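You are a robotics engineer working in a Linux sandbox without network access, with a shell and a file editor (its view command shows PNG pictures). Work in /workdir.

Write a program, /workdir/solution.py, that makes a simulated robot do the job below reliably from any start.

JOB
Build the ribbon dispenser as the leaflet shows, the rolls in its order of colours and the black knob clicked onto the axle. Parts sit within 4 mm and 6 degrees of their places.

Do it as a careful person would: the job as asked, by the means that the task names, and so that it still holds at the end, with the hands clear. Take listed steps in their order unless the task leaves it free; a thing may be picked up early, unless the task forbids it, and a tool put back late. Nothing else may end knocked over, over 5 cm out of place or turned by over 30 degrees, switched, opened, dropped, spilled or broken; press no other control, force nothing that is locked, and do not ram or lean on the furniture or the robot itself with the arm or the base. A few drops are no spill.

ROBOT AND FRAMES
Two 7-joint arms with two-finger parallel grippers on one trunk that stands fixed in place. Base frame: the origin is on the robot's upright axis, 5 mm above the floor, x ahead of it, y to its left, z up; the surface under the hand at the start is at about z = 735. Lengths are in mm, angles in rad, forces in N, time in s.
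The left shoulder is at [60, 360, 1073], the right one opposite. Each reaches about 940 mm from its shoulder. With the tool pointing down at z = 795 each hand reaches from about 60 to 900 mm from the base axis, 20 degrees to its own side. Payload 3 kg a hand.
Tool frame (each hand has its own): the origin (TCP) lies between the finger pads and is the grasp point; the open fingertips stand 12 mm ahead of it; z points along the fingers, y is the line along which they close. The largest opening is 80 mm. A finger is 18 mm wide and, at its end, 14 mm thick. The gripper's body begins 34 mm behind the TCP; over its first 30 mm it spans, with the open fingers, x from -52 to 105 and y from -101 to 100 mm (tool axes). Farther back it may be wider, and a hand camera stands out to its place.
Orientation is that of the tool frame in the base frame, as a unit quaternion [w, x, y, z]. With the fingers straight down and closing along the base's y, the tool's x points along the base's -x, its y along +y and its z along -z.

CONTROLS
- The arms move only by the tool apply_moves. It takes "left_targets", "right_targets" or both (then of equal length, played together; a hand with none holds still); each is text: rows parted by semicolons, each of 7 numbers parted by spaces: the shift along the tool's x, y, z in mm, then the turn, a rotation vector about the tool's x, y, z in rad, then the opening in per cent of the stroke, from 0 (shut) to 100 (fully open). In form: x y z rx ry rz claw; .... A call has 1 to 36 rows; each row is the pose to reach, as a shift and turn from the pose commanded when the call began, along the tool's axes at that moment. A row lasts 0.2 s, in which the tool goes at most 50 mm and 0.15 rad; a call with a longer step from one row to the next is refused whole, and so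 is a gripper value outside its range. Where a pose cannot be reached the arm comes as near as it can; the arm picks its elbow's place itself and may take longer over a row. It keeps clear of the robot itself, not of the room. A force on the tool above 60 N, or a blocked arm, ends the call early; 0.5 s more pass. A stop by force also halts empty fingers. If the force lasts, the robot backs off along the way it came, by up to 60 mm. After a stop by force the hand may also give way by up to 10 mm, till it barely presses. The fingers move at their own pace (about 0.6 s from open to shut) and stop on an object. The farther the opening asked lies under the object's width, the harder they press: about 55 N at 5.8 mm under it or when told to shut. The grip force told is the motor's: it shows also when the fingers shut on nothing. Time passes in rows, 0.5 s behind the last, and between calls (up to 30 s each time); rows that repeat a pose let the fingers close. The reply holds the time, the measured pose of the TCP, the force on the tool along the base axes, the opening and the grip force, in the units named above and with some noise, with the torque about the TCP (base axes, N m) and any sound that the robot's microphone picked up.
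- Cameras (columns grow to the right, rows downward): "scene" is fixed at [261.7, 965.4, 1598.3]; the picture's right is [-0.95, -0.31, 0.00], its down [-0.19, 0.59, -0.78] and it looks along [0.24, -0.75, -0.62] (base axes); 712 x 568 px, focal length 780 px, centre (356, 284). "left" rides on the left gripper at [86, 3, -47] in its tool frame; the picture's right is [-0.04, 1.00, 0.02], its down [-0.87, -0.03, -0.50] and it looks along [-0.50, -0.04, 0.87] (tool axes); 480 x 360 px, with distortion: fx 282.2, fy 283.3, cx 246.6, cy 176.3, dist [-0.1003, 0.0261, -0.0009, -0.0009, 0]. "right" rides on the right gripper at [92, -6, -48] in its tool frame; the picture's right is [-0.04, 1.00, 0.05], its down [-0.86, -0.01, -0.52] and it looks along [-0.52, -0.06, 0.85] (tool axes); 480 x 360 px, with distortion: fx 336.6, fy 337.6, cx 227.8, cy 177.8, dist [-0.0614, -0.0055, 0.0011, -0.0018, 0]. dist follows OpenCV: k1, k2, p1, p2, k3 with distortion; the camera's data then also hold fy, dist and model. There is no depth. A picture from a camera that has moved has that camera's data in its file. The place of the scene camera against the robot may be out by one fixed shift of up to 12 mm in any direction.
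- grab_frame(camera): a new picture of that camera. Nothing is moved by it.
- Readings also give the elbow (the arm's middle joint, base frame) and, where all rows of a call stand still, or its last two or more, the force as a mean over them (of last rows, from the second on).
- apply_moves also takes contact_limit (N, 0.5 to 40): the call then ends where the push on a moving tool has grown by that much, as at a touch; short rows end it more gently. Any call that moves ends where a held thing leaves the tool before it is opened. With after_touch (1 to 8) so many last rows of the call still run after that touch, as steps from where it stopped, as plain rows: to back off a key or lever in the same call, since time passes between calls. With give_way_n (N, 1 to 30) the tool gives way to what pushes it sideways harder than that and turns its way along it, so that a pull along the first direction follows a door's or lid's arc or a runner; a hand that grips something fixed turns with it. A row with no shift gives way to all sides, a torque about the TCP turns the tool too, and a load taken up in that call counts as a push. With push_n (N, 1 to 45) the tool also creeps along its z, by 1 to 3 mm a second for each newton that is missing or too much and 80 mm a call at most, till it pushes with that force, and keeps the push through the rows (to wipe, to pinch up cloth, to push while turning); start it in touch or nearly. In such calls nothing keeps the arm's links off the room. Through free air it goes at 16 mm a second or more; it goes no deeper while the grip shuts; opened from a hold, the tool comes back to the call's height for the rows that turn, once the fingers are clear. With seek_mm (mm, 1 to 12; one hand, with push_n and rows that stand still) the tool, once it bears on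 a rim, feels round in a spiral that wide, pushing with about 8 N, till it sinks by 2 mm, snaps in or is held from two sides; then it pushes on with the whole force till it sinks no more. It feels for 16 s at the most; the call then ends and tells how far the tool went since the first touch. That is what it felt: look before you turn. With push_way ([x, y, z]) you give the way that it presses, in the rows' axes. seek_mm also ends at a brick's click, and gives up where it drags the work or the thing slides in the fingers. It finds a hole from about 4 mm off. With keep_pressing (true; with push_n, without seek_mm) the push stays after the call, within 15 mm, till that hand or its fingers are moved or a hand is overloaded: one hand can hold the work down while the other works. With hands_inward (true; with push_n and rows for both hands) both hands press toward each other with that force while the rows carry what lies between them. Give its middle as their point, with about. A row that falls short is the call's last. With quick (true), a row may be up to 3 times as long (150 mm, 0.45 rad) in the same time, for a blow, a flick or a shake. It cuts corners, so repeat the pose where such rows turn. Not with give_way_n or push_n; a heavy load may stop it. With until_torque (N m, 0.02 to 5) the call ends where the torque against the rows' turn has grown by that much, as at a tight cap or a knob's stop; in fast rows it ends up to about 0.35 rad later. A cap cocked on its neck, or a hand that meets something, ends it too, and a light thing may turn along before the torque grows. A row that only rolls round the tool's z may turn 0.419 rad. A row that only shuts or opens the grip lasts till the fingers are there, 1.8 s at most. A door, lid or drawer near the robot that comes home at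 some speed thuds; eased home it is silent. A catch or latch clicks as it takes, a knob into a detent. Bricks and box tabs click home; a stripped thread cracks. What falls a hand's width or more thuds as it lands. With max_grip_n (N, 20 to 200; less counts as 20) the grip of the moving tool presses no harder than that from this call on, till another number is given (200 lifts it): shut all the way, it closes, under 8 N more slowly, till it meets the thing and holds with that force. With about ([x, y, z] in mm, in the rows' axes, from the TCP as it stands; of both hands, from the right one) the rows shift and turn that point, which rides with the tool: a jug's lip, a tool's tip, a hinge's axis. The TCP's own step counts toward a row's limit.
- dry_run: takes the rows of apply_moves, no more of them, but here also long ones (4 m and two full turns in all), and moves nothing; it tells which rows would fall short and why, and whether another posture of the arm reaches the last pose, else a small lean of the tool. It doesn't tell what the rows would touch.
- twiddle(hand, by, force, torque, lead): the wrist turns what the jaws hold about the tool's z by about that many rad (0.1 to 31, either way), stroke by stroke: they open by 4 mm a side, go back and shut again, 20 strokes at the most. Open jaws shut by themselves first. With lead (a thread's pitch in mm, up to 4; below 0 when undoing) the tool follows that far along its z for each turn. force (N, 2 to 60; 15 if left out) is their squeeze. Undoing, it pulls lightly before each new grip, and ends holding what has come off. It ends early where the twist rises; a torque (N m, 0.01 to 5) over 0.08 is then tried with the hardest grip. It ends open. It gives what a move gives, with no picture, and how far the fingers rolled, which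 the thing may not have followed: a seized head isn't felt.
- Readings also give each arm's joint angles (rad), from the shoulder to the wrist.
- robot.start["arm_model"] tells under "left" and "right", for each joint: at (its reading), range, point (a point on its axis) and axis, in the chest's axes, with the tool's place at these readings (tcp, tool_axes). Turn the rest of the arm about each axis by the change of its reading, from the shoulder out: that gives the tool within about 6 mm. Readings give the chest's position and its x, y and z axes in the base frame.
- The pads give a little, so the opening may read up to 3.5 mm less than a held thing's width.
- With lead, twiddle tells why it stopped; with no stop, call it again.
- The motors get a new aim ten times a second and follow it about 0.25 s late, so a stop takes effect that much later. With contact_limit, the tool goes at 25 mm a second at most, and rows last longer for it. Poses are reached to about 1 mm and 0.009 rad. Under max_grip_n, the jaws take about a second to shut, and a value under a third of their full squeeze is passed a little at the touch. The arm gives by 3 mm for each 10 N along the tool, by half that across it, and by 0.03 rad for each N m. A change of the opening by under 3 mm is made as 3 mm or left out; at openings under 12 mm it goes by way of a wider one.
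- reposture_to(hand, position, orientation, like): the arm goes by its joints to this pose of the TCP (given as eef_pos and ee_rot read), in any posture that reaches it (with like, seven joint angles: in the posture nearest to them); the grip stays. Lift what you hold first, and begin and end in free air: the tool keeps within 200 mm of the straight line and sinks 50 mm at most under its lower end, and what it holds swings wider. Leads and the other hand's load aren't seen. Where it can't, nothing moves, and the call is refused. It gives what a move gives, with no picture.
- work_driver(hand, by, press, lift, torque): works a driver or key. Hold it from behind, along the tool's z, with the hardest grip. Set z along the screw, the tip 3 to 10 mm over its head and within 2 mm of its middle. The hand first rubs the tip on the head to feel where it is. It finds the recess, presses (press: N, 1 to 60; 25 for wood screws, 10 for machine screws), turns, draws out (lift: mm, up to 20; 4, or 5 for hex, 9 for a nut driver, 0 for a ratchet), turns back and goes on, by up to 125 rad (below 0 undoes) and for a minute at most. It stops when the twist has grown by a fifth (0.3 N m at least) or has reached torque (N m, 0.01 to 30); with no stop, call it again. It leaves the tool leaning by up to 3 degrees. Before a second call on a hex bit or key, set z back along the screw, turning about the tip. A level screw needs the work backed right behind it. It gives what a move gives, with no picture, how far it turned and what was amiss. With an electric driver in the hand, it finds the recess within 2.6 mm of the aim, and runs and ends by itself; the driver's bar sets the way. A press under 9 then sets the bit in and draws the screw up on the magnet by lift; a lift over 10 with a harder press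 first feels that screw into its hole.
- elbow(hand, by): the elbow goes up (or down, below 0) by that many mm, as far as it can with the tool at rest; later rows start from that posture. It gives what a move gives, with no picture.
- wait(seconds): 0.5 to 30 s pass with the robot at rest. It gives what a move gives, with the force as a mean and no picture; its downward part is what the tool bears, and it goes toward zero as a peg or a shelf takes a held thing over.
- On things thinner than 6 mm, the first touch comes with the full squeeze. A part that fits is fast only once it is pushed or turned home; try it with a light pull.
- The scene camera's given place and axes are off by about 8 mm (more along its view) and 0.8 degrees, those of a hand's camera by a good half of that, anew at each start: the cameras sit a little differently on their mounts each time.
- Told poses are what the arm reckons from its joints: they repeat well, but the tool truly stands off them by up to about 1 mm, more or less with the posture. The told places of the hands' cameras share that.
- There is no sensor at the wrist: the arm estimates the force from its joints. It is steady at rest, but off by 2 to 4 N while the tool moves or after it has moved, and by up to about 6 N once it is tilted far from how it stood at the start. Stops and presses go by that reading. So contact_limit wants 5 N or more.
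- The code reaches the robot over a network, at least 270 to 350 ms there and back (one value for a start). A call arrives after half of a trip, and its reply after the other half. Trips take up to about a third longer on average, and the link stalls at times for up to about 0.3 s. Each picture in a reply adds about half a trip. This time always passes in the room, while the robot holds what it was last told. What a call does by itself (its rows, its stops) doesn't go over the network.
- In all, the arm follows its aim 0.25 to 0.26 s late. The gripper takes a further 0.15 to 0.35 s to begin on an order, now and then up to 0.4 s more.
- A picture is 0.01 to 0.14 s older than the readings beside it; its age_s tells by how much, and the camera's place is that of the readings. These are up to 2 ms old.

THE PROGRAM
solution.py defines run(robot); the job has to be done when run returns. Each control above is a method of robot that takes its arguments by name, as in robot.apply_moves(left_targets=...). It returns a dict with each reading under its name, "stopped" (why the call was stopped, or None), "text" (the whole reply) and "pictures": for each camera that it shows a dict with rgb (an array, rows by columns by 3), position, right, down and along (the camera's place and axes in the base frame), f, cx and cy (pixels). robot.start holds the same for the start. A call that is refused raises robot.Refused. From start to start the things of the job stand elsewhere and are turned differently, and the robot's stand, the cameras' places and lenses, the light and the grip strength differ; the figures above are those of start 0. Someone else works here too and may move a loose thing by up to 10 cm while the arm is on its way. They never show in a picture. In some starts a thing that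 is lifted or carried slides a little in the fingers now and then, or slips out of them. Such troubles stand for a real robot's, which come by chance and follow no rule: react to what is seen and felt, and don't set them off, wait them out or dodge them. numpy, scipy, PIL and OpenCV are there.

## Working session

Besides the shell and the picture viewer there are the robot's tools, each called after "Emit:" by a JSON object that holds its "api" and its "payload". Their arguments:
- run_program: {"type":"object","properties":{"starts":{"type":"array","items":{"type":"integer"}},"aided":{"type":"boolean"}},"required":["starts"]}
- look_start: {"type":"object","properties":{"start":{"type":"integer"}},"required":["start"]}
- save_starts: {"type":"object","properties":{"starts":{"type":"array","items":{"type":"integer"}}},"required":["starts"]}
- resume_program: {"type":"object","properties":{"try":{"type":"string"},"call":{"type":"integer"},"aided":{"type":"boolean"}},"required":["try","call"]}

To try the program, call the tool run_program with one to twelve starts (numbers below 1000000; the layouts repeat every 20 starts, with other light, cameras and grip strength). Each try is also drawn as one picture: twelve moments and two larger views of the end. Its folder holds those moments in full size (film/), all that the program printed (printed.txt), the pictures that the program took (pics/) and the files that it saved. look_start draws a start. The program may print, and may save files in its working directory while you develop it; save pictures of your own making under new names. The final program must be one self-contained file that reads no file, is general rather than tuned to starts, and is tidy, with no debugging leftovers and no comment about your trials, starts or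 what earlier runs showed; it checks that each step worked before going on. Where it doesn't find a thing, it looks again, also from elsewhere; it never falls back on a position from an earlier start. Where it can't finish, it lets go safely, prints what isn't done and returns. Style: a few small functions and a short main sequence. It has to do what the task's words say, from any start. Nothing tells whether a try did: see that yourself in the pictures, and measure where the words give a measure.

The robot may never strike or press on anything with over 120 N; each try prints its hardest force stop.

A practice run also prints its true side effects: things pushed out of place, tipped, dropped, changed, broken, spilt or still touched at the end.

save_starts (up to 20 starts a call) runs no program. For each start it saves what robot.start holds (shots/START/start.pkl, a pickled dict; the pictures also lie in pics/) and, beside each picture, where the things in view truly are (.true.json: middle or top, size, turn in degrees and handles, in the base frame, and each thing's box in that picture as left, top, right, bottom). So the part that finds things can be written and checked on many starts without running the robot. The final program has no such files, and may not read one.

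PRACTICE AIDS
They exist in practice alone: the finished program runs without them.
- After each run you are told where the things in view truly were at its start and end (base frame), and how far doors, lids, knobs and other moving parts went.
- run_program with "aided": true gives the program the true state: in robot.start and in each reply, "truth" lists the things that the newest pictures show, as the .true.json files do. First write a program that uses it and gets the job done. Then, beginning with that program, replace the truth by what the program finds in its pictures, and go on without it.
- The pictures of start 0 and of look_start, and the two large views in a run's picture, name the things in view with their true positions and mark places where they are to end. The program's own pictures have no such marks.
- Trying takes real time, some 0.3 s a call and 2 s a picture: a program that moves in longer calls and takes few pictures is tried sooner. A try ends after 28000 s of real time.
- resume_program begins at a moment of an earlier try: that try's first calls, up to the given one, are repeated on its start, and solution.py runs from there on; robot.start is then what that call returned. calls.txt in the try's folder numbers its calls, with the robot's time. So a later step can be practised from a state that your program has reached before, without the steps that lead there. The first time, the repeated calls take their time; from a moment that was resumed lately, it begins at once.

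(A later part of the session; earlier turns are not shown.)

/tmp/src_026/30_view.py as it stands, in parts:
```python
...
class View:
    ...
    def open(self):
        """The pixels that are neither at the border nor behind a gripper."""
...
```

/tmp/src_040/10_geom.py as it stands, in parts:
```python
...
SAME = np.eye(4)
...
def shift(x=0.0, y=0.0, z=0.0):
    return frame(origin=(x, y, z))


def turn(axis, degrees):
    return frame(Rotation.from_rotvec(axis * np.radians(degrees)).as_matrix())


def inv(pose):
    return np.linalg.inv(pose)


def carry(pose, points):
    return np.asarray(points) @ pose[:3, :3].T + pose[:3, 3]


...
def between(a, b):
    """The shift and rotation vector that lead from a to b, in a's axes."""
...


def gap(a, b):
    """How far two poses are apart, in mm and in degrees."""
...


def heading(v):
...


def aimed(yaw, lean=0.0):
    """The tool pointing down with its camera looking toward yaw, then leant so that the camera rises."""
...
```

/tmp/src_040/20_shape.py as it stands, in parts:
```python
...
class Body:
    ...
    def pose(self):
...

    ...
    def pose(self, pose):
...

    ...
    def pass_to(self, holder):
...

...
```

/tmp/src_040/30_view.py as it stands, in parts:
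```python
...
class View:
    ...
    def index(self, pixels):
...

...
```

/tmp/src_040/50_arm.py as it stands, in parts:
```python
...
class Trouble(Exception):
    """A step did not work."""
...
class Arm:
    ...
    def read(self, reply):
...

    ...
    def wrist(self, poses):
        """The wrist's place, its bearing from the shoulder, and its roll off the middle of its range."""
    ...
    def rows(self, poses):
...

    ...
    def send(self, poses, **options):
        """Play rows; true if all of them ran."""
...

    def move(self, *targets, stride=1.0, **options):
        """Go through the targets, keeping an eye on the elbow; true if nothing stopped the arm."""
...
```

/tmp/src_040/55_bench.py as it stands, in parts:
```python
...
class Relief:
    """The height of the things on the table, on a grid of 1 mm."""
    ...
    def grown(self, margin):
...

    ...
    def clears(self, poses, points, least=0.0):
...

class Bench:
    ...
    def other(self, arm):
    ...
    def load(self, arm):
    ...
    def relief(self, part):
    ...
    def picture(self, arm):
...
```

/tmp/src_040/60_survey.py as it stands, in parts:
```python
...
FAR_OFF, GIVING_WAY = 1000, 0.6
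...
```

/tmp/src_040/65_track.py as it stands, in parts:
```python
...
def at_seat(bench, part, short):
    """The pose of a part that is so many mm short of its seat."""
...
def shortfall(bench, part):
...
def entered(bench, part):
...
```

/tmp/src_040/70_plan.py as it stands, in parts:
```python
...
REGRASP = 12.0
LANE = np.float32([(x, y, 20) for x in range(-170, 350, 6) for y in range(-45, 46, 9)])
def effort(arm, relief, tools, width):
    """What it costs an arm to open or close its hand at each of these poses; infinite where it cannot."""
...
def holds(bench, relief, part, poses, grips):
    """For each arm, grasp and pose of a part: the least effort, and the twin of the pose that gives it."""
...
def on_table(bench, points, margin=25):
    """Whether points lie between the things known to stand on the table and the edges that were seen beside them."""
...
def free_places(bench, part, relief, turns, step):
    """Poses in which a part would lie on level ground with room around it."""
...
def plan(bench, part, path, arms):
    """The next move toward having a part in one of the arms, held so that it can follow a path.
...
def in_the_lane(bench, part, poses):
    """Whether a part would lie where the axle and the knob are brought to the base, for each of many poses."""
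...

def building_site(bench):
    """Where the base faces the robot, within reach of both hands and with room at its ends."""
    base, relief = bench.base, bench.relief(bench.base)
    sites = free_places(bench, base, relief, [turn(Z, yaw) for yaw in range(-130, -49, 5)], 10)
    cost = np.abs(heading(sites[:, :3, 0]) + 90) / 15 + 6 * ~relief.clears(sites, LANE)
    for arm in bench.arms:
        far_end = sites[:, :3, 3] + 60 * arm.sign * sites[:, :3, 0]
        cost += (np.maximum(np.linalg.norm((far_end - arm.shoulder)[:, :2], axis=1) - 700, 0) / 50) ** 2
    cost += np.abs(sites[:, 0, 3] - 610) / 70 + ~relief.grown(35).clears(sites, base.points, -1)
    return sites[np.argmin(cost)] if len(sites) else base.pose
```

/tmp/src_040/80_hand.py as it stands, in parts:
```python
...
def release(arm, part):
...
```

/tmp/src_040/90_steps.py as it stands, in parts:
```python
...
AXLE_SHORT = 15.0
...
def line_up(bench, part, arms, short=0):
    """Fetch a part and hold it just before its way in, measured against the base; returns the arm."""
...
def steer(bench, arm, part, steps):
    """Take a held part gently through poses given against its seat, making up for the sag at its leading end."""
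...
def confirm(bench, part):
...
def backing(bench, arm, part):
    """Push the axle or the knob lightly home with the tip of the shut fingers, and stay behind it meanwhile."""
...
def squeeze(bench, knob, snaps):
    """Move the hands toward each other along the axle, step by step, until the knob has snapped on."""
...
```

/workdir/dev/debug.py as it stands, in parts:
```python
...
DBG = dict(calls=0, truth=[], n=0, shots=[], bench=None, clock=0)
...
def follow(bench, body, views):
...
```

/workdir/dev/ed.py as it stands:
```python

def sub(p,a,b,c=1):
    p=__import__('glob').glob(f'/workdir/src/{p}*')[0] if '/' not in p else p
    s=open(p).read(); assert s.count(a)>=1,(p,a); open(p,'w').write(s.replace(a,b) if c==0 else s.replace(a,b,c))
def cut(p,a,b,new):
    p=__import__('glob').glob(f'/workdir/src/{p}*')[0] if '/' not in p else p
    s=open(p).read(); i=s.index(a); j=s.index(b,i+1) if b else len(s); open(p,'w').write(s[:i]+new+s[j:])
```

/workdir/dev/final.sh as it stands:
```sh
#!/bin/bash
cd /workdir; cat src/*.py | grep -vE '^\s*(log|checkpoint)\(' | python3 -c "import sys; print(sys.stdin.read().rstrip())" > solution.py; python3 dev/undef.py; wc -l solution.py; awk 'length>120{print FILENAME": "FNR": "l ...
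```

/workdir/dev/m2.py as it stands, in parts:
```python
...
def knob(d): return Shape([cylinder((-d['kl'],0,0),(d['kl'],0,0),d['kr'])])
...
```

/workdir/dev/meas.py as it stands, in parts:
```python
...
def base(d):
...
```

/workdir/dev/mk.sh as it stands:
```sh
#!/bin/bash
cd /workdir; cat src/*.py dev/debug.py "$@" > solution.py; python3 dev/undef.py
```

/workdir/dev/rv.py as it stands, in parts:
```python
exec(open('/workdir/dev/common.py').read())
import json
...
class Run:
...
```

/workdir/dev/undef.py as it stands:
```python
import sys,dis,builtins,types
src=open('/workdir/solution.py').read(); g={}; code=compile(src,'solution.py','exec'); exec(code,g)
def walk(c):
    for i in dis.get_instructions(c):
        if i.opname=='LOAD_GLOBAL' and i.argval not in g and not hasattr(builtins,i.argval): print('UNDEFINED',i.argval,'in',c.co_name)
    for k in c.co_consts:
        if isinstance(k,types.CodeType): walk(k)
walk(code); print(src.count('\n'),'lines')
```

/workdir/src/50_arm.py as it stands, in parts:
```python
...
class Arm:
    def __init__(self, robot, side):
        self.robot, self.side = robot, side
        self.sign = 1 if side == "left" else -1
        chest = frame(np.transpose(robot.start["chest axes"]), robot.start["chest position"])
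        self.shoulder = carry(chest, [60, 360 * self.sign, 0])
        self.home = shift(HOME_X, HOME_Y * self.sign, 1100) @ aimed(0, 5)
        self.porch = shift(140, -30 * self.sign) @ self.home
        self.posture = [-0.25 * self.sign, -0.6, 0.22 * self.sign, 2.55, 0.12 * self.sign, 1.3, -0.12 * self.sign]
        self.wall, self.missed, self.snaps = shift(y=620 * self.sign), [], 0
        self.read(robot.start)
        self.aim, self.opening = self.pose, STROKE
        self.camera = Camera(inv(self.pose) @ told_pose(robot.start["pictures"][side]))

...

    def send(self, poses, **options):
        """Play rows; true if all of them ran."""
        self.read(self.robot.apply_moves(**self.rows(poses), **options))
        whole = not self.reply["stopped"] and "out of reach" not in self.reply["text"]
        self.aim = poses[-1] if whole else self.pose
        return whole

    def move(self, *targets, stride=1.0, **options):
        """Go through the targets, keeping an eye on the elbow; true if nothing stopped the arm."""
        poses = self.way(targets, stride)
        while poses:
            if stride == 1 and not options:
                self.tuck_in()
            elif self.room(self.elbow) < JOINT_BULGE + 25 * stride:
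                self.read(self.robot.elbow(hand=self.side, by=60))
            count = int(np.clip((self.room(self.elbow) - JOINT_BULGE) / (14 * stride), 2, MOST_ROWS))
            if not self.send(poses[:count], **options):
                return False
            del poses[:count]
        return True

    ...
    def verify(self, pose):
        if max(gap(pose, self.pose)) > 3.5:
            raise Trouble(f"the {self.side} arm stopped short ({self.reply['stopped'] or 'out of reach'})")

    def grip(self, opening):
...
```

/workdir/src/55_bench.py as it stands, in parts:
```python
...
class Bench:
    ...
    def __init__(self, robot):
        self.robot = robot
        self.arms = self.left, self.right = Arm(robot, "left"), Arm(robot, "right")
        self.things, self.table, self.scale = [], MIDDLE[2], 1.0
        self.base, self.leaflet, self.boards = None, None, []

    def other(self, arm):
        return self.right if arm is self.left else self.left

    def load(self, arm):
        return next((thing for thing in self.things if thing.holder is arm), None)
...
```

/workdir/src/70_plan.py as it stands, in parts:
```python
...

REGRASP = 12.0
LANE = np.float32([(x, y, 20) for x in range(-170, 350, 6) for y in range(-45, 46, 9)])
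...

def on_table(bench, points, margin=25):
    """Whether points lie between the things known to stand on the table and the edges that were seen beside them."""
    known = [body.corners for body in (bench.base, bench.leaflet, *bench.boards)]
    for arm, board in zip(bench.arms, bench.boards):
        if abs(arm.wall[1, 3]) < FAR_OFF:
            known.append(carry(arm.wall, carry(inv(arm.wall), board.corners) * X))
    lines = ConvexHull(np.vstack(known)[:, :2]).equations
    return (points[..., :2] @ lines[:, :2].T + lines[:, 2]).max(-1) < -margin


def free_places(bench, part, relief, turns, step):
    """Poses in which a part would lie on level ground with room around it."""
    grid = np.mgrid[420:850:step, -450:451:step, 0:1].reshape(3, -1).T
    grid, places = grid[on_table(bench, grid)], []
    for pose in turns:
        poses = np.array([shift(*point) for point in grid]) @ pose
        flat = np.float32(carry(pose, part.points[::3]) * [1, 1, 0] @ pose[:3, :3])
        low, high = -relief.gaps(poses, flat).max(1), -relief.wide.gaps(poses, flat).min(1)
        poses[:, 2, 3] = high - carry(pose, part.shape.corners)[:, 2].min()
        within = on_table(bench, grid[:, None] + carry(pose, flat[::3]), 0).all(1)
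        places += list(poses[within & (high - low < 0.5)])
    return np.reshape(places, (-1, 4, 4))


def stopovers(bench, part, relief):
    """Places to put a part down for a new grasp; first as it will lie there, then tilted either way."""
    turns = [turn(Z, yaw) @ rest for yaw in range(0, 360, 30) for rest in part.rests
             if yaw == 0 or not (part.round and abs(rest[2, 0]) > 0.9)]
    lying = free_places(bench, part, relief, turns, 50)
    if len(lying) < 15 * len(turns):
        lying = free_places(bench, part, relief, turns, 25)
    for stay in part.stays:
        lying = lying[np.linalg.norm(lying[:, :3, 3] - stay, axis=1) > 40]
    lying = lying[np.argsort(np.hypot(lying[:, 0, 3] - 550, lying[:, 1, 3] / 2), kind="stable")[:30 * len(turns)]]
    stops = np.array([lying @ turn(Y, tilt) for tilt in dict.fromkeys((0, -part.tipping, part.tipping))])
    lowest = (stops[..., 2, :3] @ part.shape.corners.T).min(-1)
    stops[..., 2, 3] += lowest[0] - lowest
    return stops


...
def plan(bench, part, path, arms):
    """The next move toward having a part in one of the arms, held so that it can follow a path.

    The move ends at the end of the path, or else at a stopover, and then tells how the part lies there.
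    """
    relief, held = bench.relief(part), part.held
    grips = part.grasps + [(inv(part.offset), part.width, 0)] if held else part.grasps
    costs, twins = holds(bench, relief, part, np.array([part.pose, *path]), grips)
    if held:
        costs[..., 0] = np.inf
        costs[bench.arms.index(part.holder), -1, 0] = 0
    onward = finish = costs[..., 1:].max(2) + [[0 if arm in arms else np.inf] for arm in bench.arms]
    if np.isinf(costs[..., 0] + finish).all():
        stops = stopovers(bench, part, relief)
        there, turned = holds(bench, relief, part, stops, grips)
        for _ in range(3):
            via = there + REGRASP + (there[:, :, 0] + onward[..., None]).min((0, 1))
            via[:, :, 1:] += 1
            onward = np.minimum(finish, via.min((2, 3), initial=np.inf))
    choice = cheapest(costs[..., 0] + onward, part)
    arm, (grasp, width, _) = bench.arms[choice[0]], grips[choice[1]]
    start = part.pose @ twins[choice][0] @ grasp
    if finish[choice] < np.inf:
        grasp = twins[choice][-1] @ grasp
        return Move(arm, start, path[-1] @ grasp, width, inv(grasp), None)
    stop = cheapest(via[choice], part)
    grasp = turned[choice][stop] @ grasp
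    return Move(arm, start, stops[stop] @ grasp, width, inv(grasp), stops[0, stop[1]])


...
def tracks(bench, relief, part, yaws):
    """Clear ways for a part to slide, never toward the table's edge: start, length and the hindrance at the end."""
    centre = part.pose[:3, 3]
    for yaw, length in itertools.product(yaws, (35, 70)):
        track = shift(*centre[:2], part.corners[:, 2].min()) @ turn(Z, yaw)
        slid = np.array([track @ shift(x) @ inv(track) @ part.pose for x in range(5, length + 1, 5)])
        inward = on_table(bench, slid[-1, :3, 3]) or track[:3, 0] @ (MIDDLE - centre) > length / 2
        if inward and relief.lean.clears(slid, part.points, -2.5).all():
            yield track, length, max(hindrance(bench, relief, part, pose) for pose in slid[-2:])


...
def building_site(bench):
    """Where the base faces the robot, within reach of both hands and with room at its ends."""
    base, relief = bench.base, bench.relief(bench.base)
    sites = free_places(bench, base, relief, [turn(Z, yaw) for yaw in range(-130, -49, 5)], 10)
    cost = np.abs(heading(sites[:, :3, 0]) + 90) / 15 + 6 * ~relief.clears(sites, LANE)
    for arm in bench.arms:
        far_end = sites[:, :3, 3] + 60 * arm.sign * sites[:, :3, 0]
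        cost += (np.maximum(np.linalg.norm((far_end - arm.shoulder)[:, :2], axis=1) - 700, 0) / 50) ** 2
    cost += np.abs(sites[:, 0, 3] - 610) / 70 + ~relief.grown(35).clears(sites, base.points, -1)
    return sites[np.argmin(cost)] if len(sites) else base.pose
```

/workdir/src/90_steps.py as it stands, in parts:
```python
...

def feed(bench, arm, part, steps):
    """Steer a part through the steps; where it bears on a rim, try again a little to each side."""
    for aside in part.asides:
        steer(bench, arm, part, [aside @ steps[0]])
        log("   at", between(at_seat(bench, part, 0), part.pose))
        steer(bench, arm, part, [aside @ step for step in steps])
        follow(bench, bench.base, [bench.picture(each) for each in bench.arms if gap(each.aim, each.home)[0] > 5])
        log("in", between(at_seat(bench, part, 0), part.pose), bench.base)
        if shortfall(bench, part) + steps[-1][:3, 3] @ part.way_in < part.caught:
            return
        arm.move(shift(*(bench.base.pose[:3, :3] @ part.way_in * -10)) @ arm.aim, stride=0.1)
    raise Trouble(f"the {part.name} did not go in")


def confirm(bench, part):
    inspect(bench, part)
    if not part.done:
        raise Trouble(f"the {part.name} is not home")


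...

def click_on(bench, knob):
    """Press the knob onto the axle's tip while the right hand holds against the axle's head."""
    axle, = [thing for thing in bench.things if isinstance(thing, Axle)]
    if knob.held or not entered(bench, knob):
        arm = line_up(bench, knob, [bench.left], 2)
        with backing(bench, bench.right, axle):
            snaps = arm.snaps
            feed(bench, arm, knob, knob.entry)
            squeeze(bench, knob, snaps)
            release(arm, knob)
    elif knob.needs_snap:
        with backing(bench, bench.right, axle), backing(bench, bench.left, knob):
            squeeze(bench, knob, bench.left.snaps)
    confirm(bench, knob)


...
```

```bash
cd /workdir && python3 - <<'E'
import re,glob
exec(open('/workdir/dev/ed.py').read())
sub('55','''    def other(self, arm):
        return self.right if arm is self.left else self.left

''','')
for f in glob.glob('src/*.py'):
    s=open(f).read(); t=re.sub(r'(bench|self)\.other\(arm\)','arm.other',s)
    if t!=s: open(f,'w').write(t)
sub('55','''Arm(robot, "right")
''','''Arm(robot, "right")
        self.left.other, self.right.other = self.right, self.left
''')
sub('50','self.robot, self.side = robot, side','self.robot, self.side, self.other = robot, side, None')
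cut('50','    def send(','    def move(','''    def send(self, poses, **options):
        """Play rows; true if all of them ran. A stop leaves both arms aimed at where they are."""
        reply, self.aim = self.robot.apply_moves(**self.rows(poses), **options), poses[-1]
        whole = not reply["stopped"] and "out of reach" not in reply["text"]
        for arm in (self, self.other):
            arm.read(reply)
            arm.aim = arm.aim if whole else arm.pose
        return whole

''')
sub('50','''        if max(gap(pose, self.pose)) > 3.5:
            raise Trouble(f"the {self.side} arm stopped short ({self.reply['stopped'] or 'out of reach'})")''','''        if max(gap(pose, self.pose)) > 3.5:
            self.aim = self.pose
            raise Trouble(f"the {self.side} arm fell short ({self.reply['stopped'] or 'no stop was told'})")''')
cut('90','def feed(','def confirm(','''def goes_in(bench, arm, part, steps):
    """Steer a part through the steps; false if it bears on a rim instead, and then it is drawn back."""
    steer(bench, arm, part, steps[:1])
    log("   at", between(at_seat(bench, part, 0), part.pose))
    steer(bench, arm, part, steps)
    follow(bench, bench.base, [bench.picture(each) for each in bench.arms if gap(each.aim, each.home)[0] > 5])
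    log("in", between(at_seat(bench, part, 0), part.pose), bench.base)
    caught = shortfall(bench, part) + steps[-1][:3, 3] @ part.way_in < part.caught
    if not caught:
        arm.move(shift(*(bench.base.pose[:3, :3] @ part.way_in * -10)) @ arm.aim, stride=0.1)
    return caught


def feed(bench, arm, part, steps):
    """Get a part through the steps, if need be a little to one side of them."""
    if not any(goes_in(bench, arm, part, aside @ steps) for aside in part.asides):
        raise Trouble(f"the {part.name} did not go in")


''')
cut('90','def click_on(','STEPS =','''def press_on(bench, knob, axle):
    """Press the knob onto the axle's tip while the right hand holds against the axle's head."""
    arm = line_up(bench, knob, [bench.left], 2)
    snaps = arm.snaps
    for aside in (SAME, *knob.asides):
        with backing(bench, bench.right, axle):
            if goes_in(bench, arm, knob, aside @ knob.entry):
                squeeze(bench, knob, snaps)
                return release(arm, knob)
    raise Trouble("the knob did not go on")


def click_on(bench, knob):
    """Put the knob on the axle, or squeeze it again if it sits there and has not snapped."""
    axle, = [thing for thing in bench.things if isinstance(thing, Axle)]
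    if knob.held or not entered(bench, knob):
        press_on(bench, knob, axle)
    elif knob.needs_snap:
        with backing(bench, bench.right, axle), backing(bench, bench.left, knob):
            squeeze(bench, knob, bench.left.snaps)
    confirm(bench, knob)


''')
cut('70','def on_table(','def free_places(','''def inland(bench, points):
    """How far points lie within the ground between the things on the table and the edges seen beside them."""
    known = [body.corners for body in (bench.base, bench.leaflet, *bench.boards)]
    for arm, board in zip(bench.arms, bench.boards):
        if abs(arm.wall[1, 3]) < FAR_OFF:
            known.append(carry(arm.wall, carry(inv(arm.wall), board.corners) * X))
    lines = ConvexHull(np.vstack(known)[:, :2]).equations
    return -(points[..., :2] @ lines[:, :2].T + lines[:, 2]).max(-1)


def peril(bench, poses):
    """The cost of working so near the table's edge that a part which slips may roll off."""
    return np.maximum(SAFE_INLAND - inland(bench, poses[..., :3, 3]), 0) / 30


''')
sub('70','REGRASP = 12.0','REGRASP, SAFE_INLAND = 12.0, 130.0')
sub('70','grid[on_table(bench, grid)]','grid[inland(bench, grid) > 25]')
sub('70','on_table(bench, grid[:, None] + carry(pose, flat[::3]), 0).all(1)','inland(bench, grid[:, None] + carry(pose, flat[::3])).min(1) > 0')
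sub('70','on_table(bench, slid[-1, :3, 3]) or','inland(bench, slid[-1, :3, 3]) > 25 or')
sub('70','''    lying = lying[np.argsort(np.hypot(lying[:, 0, 3] - 550, lying[:, 1, 3] / 2), kind="stable")[:30 * len(turns)]]
''','''    costs = np.hypot(lying[:, 0, 3] - 550, lying[:, 1, 3] / 2) / 50 + peril(bench, lying)
    lying = lying[np.argsort(costs, kind="stable")[:30 * len(turns)]]
''')
sub('70','via = there + REGRASP + (there','via = there + REGRASP + peril(bench, stops) + (there')
sub('70','''    cost += np.abs(sites[:, 0, 3] - 610) / 70 + ~relief.grown(35).clears(sites, base.points, -1)
''','''    cost += np.abs(sites[:, 0, 3] - 610) / 150 + peril(bench, sites) + ~relief.grown(35).clears(sites, base.points, -1)
''')
sub('70','axis=1) - 700, 0) / 50) ** 2','axis=1) - 715, 0) / 50) ** 2')
E
grep -n "on_table\|\.other(" src/*.py dev/debug.py dev/rv.py; dev/final.sh
cat > /tmp/e2.py <<'E'
exec(open('/workdir/dev/rv.py').read())
import time
log=lambda *a:None
for k,(n,l) in pickle.load(open('/tmp/edges.pkl','rb')).items():
    r=Run(n); b=r.b; site=building_site(b); D=lambda p:-carry(inv(l),p)[...,1]
    rel=b.relief(b.base); line=f'{k} {site[:2,3].round()} {heading(site[:3,0]):.0f} depth {D(site[:3,3]):.0f} lane {int(rel.clears(site[None],LANE)[0])} room {int(rel.grown(35).clears(site[None],b.base.points,-1)[0])}'
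    for p in [b.base,*r.parts]:
        short=AXLE_SHORT if isinstance(p,Axle) else 2 if isinstance(p,Knob) else 0
        arms=[b.right] if isinstance(p,Axle) else [b.left] if isinstance(p,Knob) else b.arms
        path=[site] if p is b.base else [at_seat(b,p,o) for o in np.linspace(p.lead,short,2+int(p.lead/20))]
        p.pass_to(None)
        try:
            for i in range(4):
                m=plan(b,p,path,arms)
                if m.lies is None:
                    d=np.linalg.norm(m.arm.wrist(m.end)[0]-m.arm.shoulder)
                    if d>665: line+=f' [{p.name[:7]} d{d:.0f}]'
                    break
                line+=f' {p.name.split()[-1]}@{D(m.lies[:3,3]):.0f}'; p.pose=m.lies; p.stays+=(m.lies[:3,3],)
        except Trouble: line+=f' NOWAY {p.name}'
        if p is b.base: p.pose=site
        else: p.holder,p.offset=b.base,p.seat
    print(line,flush=True)
E
timeout 560 python3 /tmp/e2.py
```

```text
1964 lines
1964 solution.py
0 [590. -10.] -90 depth 173 lane 1 room 1 knob@99
1 [610. -40.] -90 depth 172 lane 1 room 1 axle@210 knob@85
2 [620.  90.] -90 depth 95 lane 1 room 1 knob@135 NOWAY rail
3 [640.  40.] -50 depth 167 lane 1 room 0 NOWAY axle knob@187
4 [670. -60.] -90 depth 102 lane 1 room 0 knob@207 knob@200
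5 [620.  10.] -90 depth 200 lane 1 room 1 axle@226 knob@102
7 [650.  30.] -90 depth 126 lane 1 room 0 knob@161
8 [640.  50.] -80 depth 168 lane 1 room 0 axle@177 knob@96
9 [660.   0.] -90 depth 164 lane 0 room 0 axle@189 knob@79
10 [630. -30.] -90 depth 107 lane 1 room 0 knob@36
11 [680. -80.] -110 depth 134 lane 1 room 0 [green r d676] [red rol d680] [blue ro d667] [purple  d677] knob@67
12 [580.  30.] -80 depth 166 lane 1 room 1 knob@276
13 [660.   0.] -90 depth 164 lane 1 room 1 knob@70
14 [710. -50.] -110 depth 138 lane 1 room 1 [left ch d668] [red rol d689] [green r d687] [yellow  d688] [blue ro d675] [orange  d674] [purple  d686] knob@91 [knob d672]
15 [610. -30.] -90 depth 195 lane 1 room 1 knob@106
16 [ 580. -130.] -125 depth 166 lane 1 room 1 knob@100
17 [660. -20.] -90 depth 228 lane 1 room 1 knob@138
18 [660. -50.] -90 depth 103 lane 1 room 0 knob@263
19 [730.  60.] -110 depth 138 lane 1 room 0 [left ch d707] axle@167 knob@90 knob@190 [rail d666]
```

```bash
cd /workdir && python3 - <<'E'
exec(open('/workdir/dev/ed.py').read())
sub('70','axis=1) - 715, 0) / 50) ** 2','axis=1) - 700, 0) / 50) ** 2')
sub('70','''    cost += np.abs(sites[:, 0, 3] - 610) / 150 + peril(bench, sites) + ~relief.grown(35).clears(sites, base.points, -1)
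''','''    cost += np.abs(sites[:, 0, 3] - 630) / 150 + 0.7 * peril(bench, sites)
    cost += ~relief.grown(35).clears(sites, base.points, -1)
''')
E
cat dev/common.py | head -5; sed 's#/workdir/dev/rv.py#/tmp/rv_old.py#' /tmp/e2.py > /tmp/e3.py; sed 's#/workdir/dev/common.py#/tmp/common_old.py#' dev/rv.py > /tmp/rv_old.py; sed 's#/workdir/src#/tmp/src_040#' dev/common.py > /tmp/common_old.py; (timeout 560 python3 /tmp/e3.py > /tmp/o3.txt &) ; timeout 560 python3 /tmp/e2.py > /tmp/o2.txt; sleep 8; paste -d'\n' /tmp/o3.txt /tmp/o2.txt | sed -E 's/ \[(green|red|blue|purple|yellow|orange)[^]]* d([0-9]+)\]/ r\2/g'
```

```text
import glob,pickle,time,sys,os
os.environ['OMP_NUM_THREADS']='1'; os.environ['OPENBLAS_NUM_THREADS']='1'
for f in sorted(glob.glob('/workdir/src/*.py')): exec(compile(open(f).read(),f,'exec'))
cv2.setNumThreads(1)
np.set_printoptions(precision=2,suppress=True,linewidth=200)
0 [590. -10.] -90 depth 173 lane 1 room 1 knob@53
0 [590. -10.] -90 depth 173 lane 1 room 1 knob@99
1 [610. -40.] -90 depth 172 lane 1 room 1 axle@210 knob@85
1 [610. -40.] -90 depth 172 lane 1 room 1 axle@210 knob@85
2 [600.  90.] -90 depth 75 lane 1 room 1 knob@135 NOWAY rail
2 [610.  90.] -90 depth 85 lane 1 room 1 knob@135 NOWAY rail
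3 [610.   0.] -130 depth 136 lane 1 room 0 axle@155 knob@49
3 [640.  40.] -50 depth 167 lane 1 room 0 NOWAY axle knob@187
4 [670. -60.] -90 depth 102 lane 1 room 0 knob@207 knob@200
4 [670. -60.] -90 depth 102 lane 1 room 0 knob@207 knob@200
5 [620.  10.] -90 depth 200 lane 1 room 1 axle@329 knob@102
5 [620.  10.] -90 depth 200 lane 1 room 1 axle@226 knob@102
7 [650.  30.] -90 depth 126 lane 1 room 0 knob@161
7 [650.  30.] -90 depth 126 lane 1 room 0 knob@161
8 [620.  50.] -75 depth 148 lane 1 room 0 axle@177 knob@185
8 [630.  50.] -75 depth 158 lane 1 room 0 axle@177 knob@185
9 [610.  10.] -90 depth 114 lane 0 room 0 knob@283
9 [640.  10.] -90 depth 144 lane 0 room 0 knob@196
10 [600. -60.] -100 depth 80 lane 1 room 1 knob@36
10 [630. -30.] -90 depth 107 lane 1 room 0 knob@36
11 [680. -80.] -110 depth 134 lane 1 room 0 r676 r680 r667 r677 knob@67
11 [680. -80.] -110 depth 134 lane 1 room 0 r676 r680 r667 r677 knob@67
12 [580.  30.] -80 depth 166 lane 1 room 1 knob@116
12 [580.  30.] -80 depth 166 lane 1 room 1 knob@276
13 [610. -10.] -90 depth 114 lane 1 room 1 knob@237
13 [640.   0.] -90 depth 144 lane 1 room 1 knob@83
14 [700. -30.] -105 depth 129 lane 1 room 0 r666 r668 r670 r666 knob@91
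14 [700. -30.] -105 depth 129 lane 1 room 0 r666 r668 r670 r666 knob@91
15 [610. -10.] -90 depth 196 lane 1 room 1 knob@106
15 [610. -10.] -90 depth 196 lane 1 room 1 knob@106
16 [ 530. -130.] -115 depth 116 lane 1 room 1 knob@243
16 [ 580. -130.] -125 depth 166 lane 1 room 1 knob@100
17 [640. -30.] -85 depth 208 lane 1 room 1 knob@88
17 [640. -30.] -85 depth 208 lane 1 room 1 knob@138
18 [660. -50.] -90 depth 103 lane 1 room 0 knob@263
18 [660. -50.] -90 depth 103 lane 1 room 0 knob@263
19 [690.  60.] -85 depth 98 lane 0 room 0 axle@137 knob@88 knob@95
19 [730.  60.] -110 depth 138 lane 1 room 0 [left ch d707] axle@167 knob@90 knob@190 [rail d666]
```

```bash
cd /workdir && python3 - <<'E'
exec(open('/workdir/dev/ed.py').read())
sub('70','return np.maximum(SAFE_INLAND - inland(bench, poses[..., :3, 3]), 0) / 30','return (np.maximum(SAFE_INLAND - inland(bench, poses[..., :3, 3]), 0) / 45) ** 2')
sub('70','12.0, 130.0','12.0, 115.0')
sub('70','''    cost += np.abs(sites[:, 0, 3] - 630) / 150 + 0.7 * peril(bench, sites)
    cost += ~relief.grown(35).clears(sites, base.points, -1)
''','''    cost += np.abs(sites[:, 0, 3] - 630) / 70 + peril(bench, sites) + ~relief.grown(35).clears(sites, base.points, -1)
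''')
E
timeout 560 python3 /tmp/e2.py | sed -E 's/ \[(green|red|blue|purple|yellow|orange)[^]]* d([0-9]+)\]/ r\2/g'
```

```text
0 [620. -10.] -95 depth 203 lane 1 room 1 knob@106
1 [620. -40.] -90 depth 182 lane 1 room 1 axle@210 knob@85
2 [630.  90.] -90 depth 105 lane 1 room 1 knob@135 NOWAY rail
3 [640.  40.] -50 depth 167 lane 1 room 0 NOWAY axle knob@94
4 [670. -60.] -90 depth 102 lane 1 room 0 knob@207 knob@200
5 [620.  10.] -90 depth 200 lane 1 room 1 axle@329 knob@105
7 [650.  30.] -90 depth 126 lane 1 room 0 knob@161
8 [630.  50.] -75 depth 158 lane 1 room 0 axle@177 knob@185
9 [630.  10.] -90 depth 134 lane 0 room 0 knob@196
10 [630. -30.] -90 depth 107 lane 1 room 0 knob@36
11 [680. -80.] -110 depth 134 lane 1 room 0 r676 r680 r667 r677 knob@67
12 [580.  30.] -80 depth 166 lane 1 room 1 knob@276
13 [630.   0.] -90 depth 134 lane 1 room 1 knob@88
14 [700. -30.] -105 depth 129 lane 1 room 0 r666 r668 r670 r666 knob@91
15 [610. -10.] -90 depth 196 lane 1 room 1 knob@106
16 [ 560. -130.] -120 depth 146 lane 1 room 1 knob@100
17 [640. -30.] -85 depth 208 lane 1 room 1 knob@138
18 [660. -50.] -90 depth 103 lane 1 room 0 knob@263
19 [730.  60.] -110 depth 138 lane 1 room 0 [left ch d707] axle@162 knob@137 knob@86 [rail d666]
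```

```bash
cd /workdir && cat > /tmp/e4.py <<'E'
exec(open('/workdir/dev/rv.py').read())
log=lambda *a:None
ims=[]
for k in (3,19,9):
    n,l=pickle.load(open('/tmp/edges.pkl','rb'))[k]
    r=Run(n); b=r.b; site=building_site(b); b.base.pose=site
    for p in r.parts[:8]: p.holder,p.offset=b.base,p.seat
    p=r.parts[8]; path=np.array([at_seat(b,p,o) for o in np.linspace(p.lead,15,12)]); rel=b.relief(p)
    c,_=holds(b,rel,p,path,p.grasps); print(k,c[1].min(0),c[1].max(1).min(),[bool(in_the_lane(b,o,o.pose[None])[0]) for o in r.parts[9:]])
    im=cv2.applyColorMap(np.uint8(np.clip((rel.heights-b.table)*5,0,255)),cv2.COLORMAP_TURBO)
    for q in carry(site,LANE)[::3]: cv2.circle(im,(int(q[1]+900),int(q[0]-150)),1,(255,255,255))
    ims.append(im[200:850,350:1450][::-1,::-1])
cv2.imwrite('/tmp/a.png',cv2.resize(np.hstack(ims),None,fx=.5,fy=.5,interpolation=cv2.INTER_AREA))
E
python3 /tmp/e4.py
```

```text
3 [0.33 0.33 0.2  0.   0.52 0.27 0.18 0.18 0.   0.5  0.94 1.73] inf [False, False]
19 [0.   0.   0.   0.   0.   0.   0.   0.   0.   0.51 0.51 1.51] 1.5107056046396508 [False, False]
9 [0.   0.   0.   0.   0.   0.   0.   0.   0.   0.12 0.51 1.51] 1.5107056046396508 [False, False]
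```

View /tmp/a.png

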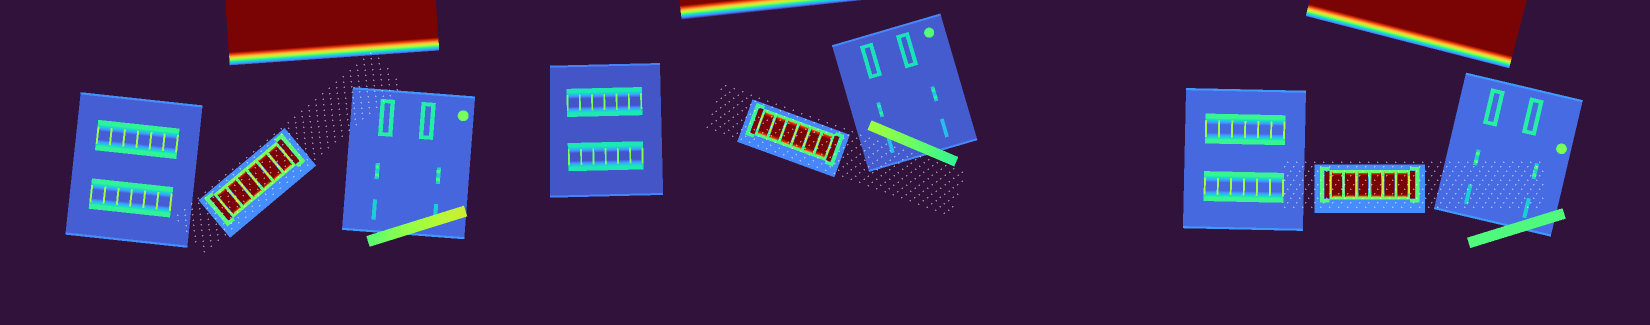

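```bash
cd /workdir && python3 - <<'E'
exec(open('/workdir/dev/ed.py').read())
s=open('src/70_plan.py').read(); i=s.index('def building_site')
open('src/70_plan.py','w').write(s[:i]+'''def building_site(bench):
    """Where the base faces the robot, well off the table's edge, in reach of both hands and with room at its ends."""
    base, relief, leaflet = bench.base, bench.relief(bench.base), Relief([bench.leaflet], bench.table)
    sites = free_places(bench, base, relief, [turn(Z, yaw) for yaw in range(-130, -49, 5)], 10)
    cost = np.abs(heading(sites[:, :3, 0]) + 90) / 15 + np.abs(sites[:, 0, 3] - 630) / 70 + peril(bench, sites)
    cost += 4 * ~relief.clears(sites, LANE) + ~relief.grown(35).clears(sites, base.points, -1)
    for arm, at_end in zip(bench.arms, (shift(-130, 0, 42) @ aimed(0, -25), shift(305, 0, 42) @ aimed(180, -25))):
        far_end = sites[:, :3, 3] + 60 * arm.sign * sites[:, :3, 0]
        cost += (np.maximum(np.linalg.norm((far_end - arm.shoulder)[:, :2], axis=1) - 700, 0) / 50) ** 2
        cost += np.minimum(effort(arm, leaflet, sites[:, None] @ at_end, 22)[:, 0], 15)
    return sites[np.argmin(cost)] if len(sites) else base.pose


''')
E
timeout 560 python3 /tmp/e2.py | sed -E 's/ \[(green|red|blue|purple|yellow|orange)[^]]* d([0-9]+)\]/ r\2/g'; dev/final.sh; dev/mk.sh
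```

```text
0 [620. -10.] -95 depth 203 lane 1 room 1 knob@106
1 [620. -40.] -90 depth 182 lane 1 room 1 axle@210 knob@85
2 [630.  90.] -90 depth 105 lane 1 room 1 knob@135 NOWAY rail
3 [630.   0.] -90 depth 156 lane 0 room 0 axle@280 knob@187
4 [670. -60.] -90 depth 102 lane 1 room 0 knob@207 knob@200
5 [620.  10.] -90 depth 200 lane 1 room 1 axle@329 knob@105
7 [650.  30.] -90 depth 126 lane 1 room 0 knob@161
8 [630.  50.] -75 depth 158 lane 1 room 0 axle@177 knob@185
9 [630.  10.] -90 depth 134 lane 0 room 0 knob@196
10 [630. -30.] -90 depth 107 lane 1 room 0 knob@36
11 [680. -80.] -110 depth 134 lane 1 room 0 r676 r680 r667 r677 knob@67
12 [580.  30.] -80 depth 166 lane 1 room 1 knob@276
13 [630.   0.] -90 depth 134 lane 1 room 1 knob@88
14 [700. -30.] -105 depth 129 lane 1 room 0 r666 r668 r670 r666 knob@91
15 [610. -10.] -90 depth 196 lane 1 room 1 knob@106
16 [ 570. -100.] -65 depth 154 lane 1 room 0 knob@200
17 [640. -30.] -85 depth 208 lane 1 room 1 knob@138
18 [660. -50.] -90 depth 103 lane 1 room 0 knob@263
19 [690.  60.] -85 depth 98 lane 0 room 0 axle@162 knob@137 knob@95
1965 lines
1965 solution.py
2085 lines
```

```bash
cd /workdir && cat > /tmp/fault.py <<'E'

_goes_in = goes_in
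def goes_in(bench, arm, part, steps):
    if isinstance(part, Knob) and not DBG.get("faulted"):
        DBG["faulted"] = True; steps = shift(y=3.5) @ steps; log("FAULT knob")
    return _goes_in(bench, arm, part, steps)
E
dev/mk.sh /tmp/fault.py
```

```text
2091 lines
```

Emit:
{"api": "run_program", "payload": {"starts": [137,143,156,150,146,149], "aided": true}}

```text
start 137: the program ran to its end; ended at 1448 s after 689 calls; force stops 0; side effects: none; picture: runs/045_start137/film.png
truly, at the start (base frame, mm): ribbon dispenser base middle [670.0, -72.0, 746.0], turned 136.0 degrees; ribbon roll middle [660.0, 186.0, 763.0], turned 168.0 degrees; ribbon roll middle [666.0, 235.0, 763.0], turned 170.0 degrees; ribbon roll middle [567.0, 322.0, 763.0], turned 176.0 degrees; ribbon roll middle [672.0, 284.0, 763.0], turned 169.0 degrees; ribbon roll middle [555.0, 224.0, 763.0], turned 140.0 degrees; ribbon roll middle [561.0, 273.0, 763.0], turned 144.0 degrees; wooden cheek middle [737.0, -315.0, 777.0], turned 74.0 degrees; wooden cheek middle [717.0, -388.0, 777.0], turned -105.0 degrees; steel axle middle [619.0, -350.0, 749.0], turned 172.0 degrees; wooden rail middle [538.0, -299.0, 749.0], turned -132.0 degrees; black end knob middle [645.0, -419.0, 745.0], turned -85.0 degrees; parts board middle [611.0, 254.0, 744.0], turned -97.0 degrees; parts board middle [647.0, -339.0, 741.0], turned -106.0 degrees
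truly, at the end (base frame, mm): ribbon dispenser base middle [636.0, -27.0, 746.0], turned -85.0 degrees; ribbon roll middle [637.0, 35.0, 767.0], turned -175.0 degrees; ribbon roll middle [640.0, 10.0, 766.0], turned 5.0 degrees; ribbon roll middle [642.0, -15.0, 766.0], turned 5.0 degrees; ribbon roll middle [644.0, -39.0, 767.0], turned -175.0 degrees; ribbon roll middle [647.0, -62.0, 767.0], turned 5.0 degrees; ribbon roll middle [649.0, -86.0, 766.0], turned 5.0 degrees; wooden cheek middle [635.0, 55.0, 780.0], turned 95.0 degrees; wooden cheek middle [651.0, -106.0, 780.0], turned -84.0 degrees; steel axle middle [643.0, -27.0, 766.0], turned -175.0 degrees; wooden rail middle [644.0, -26.0, 815.0], turned -84.0 degrees; black end knob middle [634.0, 69.0, 766.0], turned -175.0 degrees; parts board middle [611.0, 255.0, 744.0], turned -97.0 degrees; parts board middle [647.0, -339.0, 741.0], turned -106.0 degrees
The ribbon dispenser is built.

start 143: the program ran to its end; ended at 1601 s after 779 calls; force stops 0; side effects: none; picture: runs/045_start143/film.png
truly, at the start (base frame, mm): ribbon dispenser base middle [608.0, 47.0, 746.0], turned -18.0 degrees; ribbon roll middle [714.0, 209.0, 764.0], turned 168.0 degrees; ribbon roll middle [605.0, 301.0, 765.0], turned 131.0 degrees; ribbon roll middle [611.0, 355.0, 764.0], turned 174.0 degrees; ribbon roll middle [725.0, 315.0, 764.0], turned 174.0 degrees; ribbon roll middle [720.0, 262.0, 764.0], turned 174.0 degrees; ribbon roll middle [600.0, 249.0, 764.0], turned 174.0 degrees; wooden cheek middle [764.0, -224.0, 779.0], turned 86.0 degrees; wooden cheek middle [758.0, -306.0, 779.0], turned 86.0 degrees; steel axle middle [655.0, -283.0, 745.0], turned 9.0 degrees;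 wooden rail middle [547.0, -285.0, 750.0], turned 107.0 degrees; black end knob middle [767.0, -377.0, 745.0], turned 12.0 degrees; parts board middle [660.0, 282.0, 744.0], turned -96.0 degrees; parts board middle [673.0, -269.0, 741.0], turned -94.0 degrees
truly, at the end (base frame, mm): ribbon dispenser base middle [624.0, 7.0, 746.0], turned -90.0 degrees; ribbon roll middle [633.0, 73.0, 769.0], turned 0.0 degrees; ribbon roll middle [633.0, 47.0, 769.0], turned 180.0 degrees; ribbon roll middle [633.0, 20.0, 769.0], turned 0.0 degrees; ribbon roll middle [632.0, -6.0, 769.0], turned 180.0 degrees; ribbon roll middle [632.0, -33.0, 769.0], turned 0.0 degrees; ribbon roll middle [632.0, -60.0, 769.0], turned 0.0 degrees; wooden cheek middle [634.0, 95.0, 783.0], turned 90.0 degrees; wooden cheek middle [632.0, -81.0, 783.0], turned 90.0 degrees; steel axle middle [633.0, 5.0, 767.0], turned 180.0 degrees; wooden rail middle [632.0, 8.0, 821.0], turned 90.0 degrees; black end knob middle [633.0, 110.0, 767.0], turned 0.0 degrees; parts board middle [661.0, 282.0, 744.0], turned -96.0 degrees
The ribbon dispenser is built.

start 156: the program ran to its end; ended at 1549 s after 738 calls; force stops 0; side effects: none; picture: runs/045_start156/film.png
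truly, at the start (base frame, mm): ribbon dispenser base middle [599.0, -78.0, 745.0], turned 27.0 degrees; ribbon roll middle [703.0, 95.0, 762.0], turned -167.0 degrees; ribbon roll middle [581.0, 202.0, 762.0], turned -145.0 degrees; ribbon roll middle [593.0, 105.0, 762.0], turned -173.0 degrees; ribbon roll middle [690.0, 191.0, 762.0], turned -169.0 degrees; ribbon roll middle [587.0, 153.0, 762.0], turned -174.0 degrees; ribbon roll middle [697.0, 143.0, 762.0], turned -168.0 degrees; wooden cheek middle [644.0, -419.0, 775.0], turned 61.0 degrees; wooden cheek middle [635.0, -467.0, 775.0], turned 74.0 degrees; steel axle middle [537.0, -413.0, 744.0], turned -57.0 degrees; wooden rail middle [445.0, -452.0, 749.0], turned 58.0 degrees; black end knob middle [753.0, -363.0, 739.0], turned 118.0 degrees; parts board middle [567.0, -417.0, 740.0], turned -106.0 degrees; parts board middle [639.0, 148.0, 743.0], turned -83.0 degrees; leaflet middle [918.0, -56.0, 863.0], turned -81.0 degrees
truly, at the end (base frame, mm): ribbon dispenser base middle [545.0, -130.0, 745.0], turned -60.0 degrees; ribbon roll middle [522.0, -74.0, 765.0], turned -150.0 degrees; ribbon roll middle [533.0, -95.0, 765.0], turned -150.0 degrees; ribbon roll middle [545.0, -115.0, 765.0], turned -150.0 degrees; ribbon roll middle [558.0, -138.0, 765.0], turned -150.0 degrees; ribbon roll middle [569.0, -159.0, 765.0], turned 30.0 degrees; ribbon roll middle [581.0, -180.0, 765.0], turned -150.0 degrees; wooden cheek middle [512.0, -57.0, 779.0], turned 119.0 degrees; wooden cheek middle [590.0, -196.0, 779.0], turned 119.0 degrees; steel axle middle [552.0, -128.0, 764.0], turned -151.0 degrees; wooden rail middle [551.0, -127.0, 813.0], turned 119.0 degrees; black end knob middle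 [505.0, -45.0, 764.0], turned 29.0 degrees; parts board middle [567.0, -417.0, 740.0], turned -106.0 degrees
Trying again, as the fingers did not close on the knob.
The ribbon dispenser is built.

start 150: the program ran to its end; ended at 1475 s after 706 calls; force stops 0; side effects: none; picture: runs/045_start150/film.png
truly, at the start (base frame, mm): ribbon dispenser base middle [675.0, -32.0, 749.0], turned 105.0 degrees; ribbon roll middle [796.0, 224.0, 766.0], turned 58.0 degrees; ribbon roll middle [789.0, 274.0, 766.0], turned 50.0 degrees; ribbon roll middle [675.0, 284.0, 766.0], turned 9.0 degrees; ribbon roll middle [682.0, 234.0, 766.0], turned 12.0 degrees; ribbon roll middle [803.0, 174.0, 766.0], turned -73.0 degrees; ribbon roll middle [689.0, 183.0, 766.0], turned 48.0 degrees; wooden cheek middle [757.0, -335.0, 780.0], turned 87.0 degrees; wooden cheek middle [753.0, -413.0, 780.0], turned 87.0 degrees; steel axle middle [651.0, -381.0, 752.0], turned 177.0 degrees; wooden rail middle [598.0, -473.0, 750.0], turned 86.0 degrees; black end knob middle [785.0, -290.0, 748.0], turned -9.0 degrees; parts board middle [737.0, 228.0, 747.0], turned -82.0 degrees; parts board middle [672.0, -379.0, 744.0], turned -93.0 degrees
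truly, at the end (base frame, mm): ribbon dispenser base middle [627.0, -51.0, 749.0], turned -105.0 degrees; ribbon roll middle [651.0, 8.0, 770.0], turned 165.0 degrees; ribbon roll middle [645.0, -16.0, 770.0], turned -15.0 degrees; ribbon roll middle [638.0, -41.0, 769.0], turned 165.0 degrees; ribbon roll middle [632.0, -65.0, 770.0], turned 165.0 degrees; ribbon roll middle [625.0, -90.0, 770.0], turned 165.0 degrees; ribbon roll middle [618.0, -114.0, 770.0], turned 165.0 degrees; wooden cheek middle [657.0, 28.0, 784.0], turned -105.0 degrees; wooden cheek middle [613.0, -133.0, 784.0], turned 75.0 degrees; steel axle middle [635.0, -54.0, 769.0], turned 165.0 degrees; wooden rail middle [635.0, -53.0, 820.0], turned 75.0 degrees; black end knob middle [661.0, 42.0, 769.0], turned 165.0 degrees
The ribbon dispenser is built.

start 146: the program ran to its end; ended at 1455 s after 738 calls; force stops 0; side effects: none; picture: runs/045_start146/film.png
truly, at the start (base frame, mm): ribbon dispenser base middle [537.0, -14.0, 751.0], turned 9.0 degrees; ribbon roll middle [673.0, 305.0, 768.0], turned 160.0 degrees; ribbon roll middle [565.0, 277.0, 768.0], turned -143.0 degrees; ribbon roll middle [564.0, 326.0, 768.0], turned 157.0 degrees; ribbon roll middle [675.0, 255.0, 768.0], turned 142.0 degrees; ribbon roll middle [672.0, 354.0, 768.0], turned -179.0 degrees; ribbon roll middle [563.0, 375.0, 768.0], turned 159.0 degrees; wooden cheek middle [673.0, -210.0, 781.0], turned 90.0 degrees; wooden cheek middle [673.0, -286.0, 781.0], turned 89.0 degrees; steel axle middle [544.0, -263.0, 749.0], turned 169.0 degrees; wooden rail middle [474.0, -358.0, 752.0], turned 72.0 degrees; black end knob middle [674.0, -425.0, 744.0], turned -69.0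 degrees; parts board middle [593.0, -256.0, 746.0], turned -91.0 degrees; parts board middle [616.0, 315.0, 749.0], turned -88.0 degrees
truly, at the end (base frame, mm): ribbon dispenser base middle [624.0, 49.0, 751.0], turned -65.0 degrees; ribbon roll middle [606.0, 107.0, 771.0], turned -155.0 degrees; ribbon roll middle [616.0, 86.0, 771.0], turned -155.0 degrees; ribbon roll middle [627.0, 63.0, 771.0], turned 25.0 degrees; ribbon roll middle [637.0, 40.0, 771.0], turned 25.0 degrees; ribbon roll middle [647.0, 19.0, 771.0], turned -155.0 degrees; ribbon roll middle [657.0, -4.0, 771.0], turned -155.0 degrees; wooden cheek middle [597.0, 126.0, 785.0], turned 115.0 degrees; wooden cheek middle [665.0, -21.0, 785.0], turned 115.0 degrees; steel axle middle [544.0, -263.0, 749.0], turned 169.0 degrees; wooden rail middle [474.0, -358.0, 752.0], turned 72.0 degrees; black end knob middle [674.0, -425.0, 744.0], turned -69.0 degrees; parts board middle [616.0, 316.0, 749.0], turned -89.0 degrees; parts board middle [592.0, -256.0, 746.0], turned -91.0 degrees
Trying again, as no way was found to take the axle.
Trying again, as no way was found to take the axle.
Trying again, as no way was found to take the axle.
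Trying again, as no way was found to take the axle.
Trying again, as no way was found to take the axle.
Trying again, as no way was found to take the axle.
Not finished, as no way was found to take the axle. Not in place: axle, knob, rail.

start 149: the program ran to its end; ended at 1418 s after 684 calls; force stops 0; side effects: none; picture: runs/045_start149/film.png
truly, at the start (base frame, mm): ribbon dispenser base middle [727.0, -8.0, 746.0], turned 129.0 degrees; ribbon roll middle [626.0, 275.0, 764.0], turned -1.0 degrees; ribbon roll middle [627.0, 327.0, 764.0], turned -1.0 degrees; ribbon roll middle [624.0, 223.0, 764.0], turned -1.0 degrees; ribbon roll middle [742.0, 298.0, 764.0], turned -1.0 degrees; ribbon roll middle [740.0, 246.0, 764.0], turned -1.0 degrees; ribbon roll middle [739.0, 194.0, 764.0], turned -1.0 degrees; wooden cheek middle [784.0, -239.0, 779.0], turned 77.0 degrees; wooden cheek middle [765.0, -317.0, 779.0], turned 77.0 degrees; steel axle middle [667.0, -246.0, 750.0], turned -23.0 degrees; wooden rail middle [542.0, -284.0, 747.0], turned -73.0 degrees; black end knob middle [701.0, -374.0, 746.0], turned -96.0 degrees; parts board middle [689.0, -268.0, 741.0], turned -103.0 degrees; parts board middle [681.0, 260.0, 744.0], turned -91.0 degrees; leaflet middle [1006.0, -90.0, 864.0], turned -104.0 degrees
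truly, at the end (base frame, mm): ribbon dispenser base middle [627.0, 25.0, 746.0], turned -90.0 degrees; ribbon roll middle [635.0, 89.0, 768.0], turned 0.0 degrees; ribbon roll middle [635.0, 64.0, 768.0], turned 0.0 degrees; ribbon roll middle [635.0, 38.0, 768.0], turned 0.0 degrees; ribbon roll middle [635.0, 12.0, 768.0], turned 0.0 degrees; ribbon roll middle [635.0, -13.0, 768.0], turned 0.0 degrees; ribbon roll middle [635.0, -40.0, 768.0], turned -180.0 degrees; wooden cheek middle [635.0, 111.0, 783.0], turned 90.0 degrees; wooden cheek middle [635.0, -60.0, 783.0], turned 90.0 degrees; steel axle middle [635.0, 24.0, 767.0], turned -180.0 degrees; wooden rail middle [635.0, 26.0, 820.0], turned -90.0 degrees; black end knob middle [635.0, 126.0, 767.0], turned -180.0 degrees
The ribbon dispenser is built.
```

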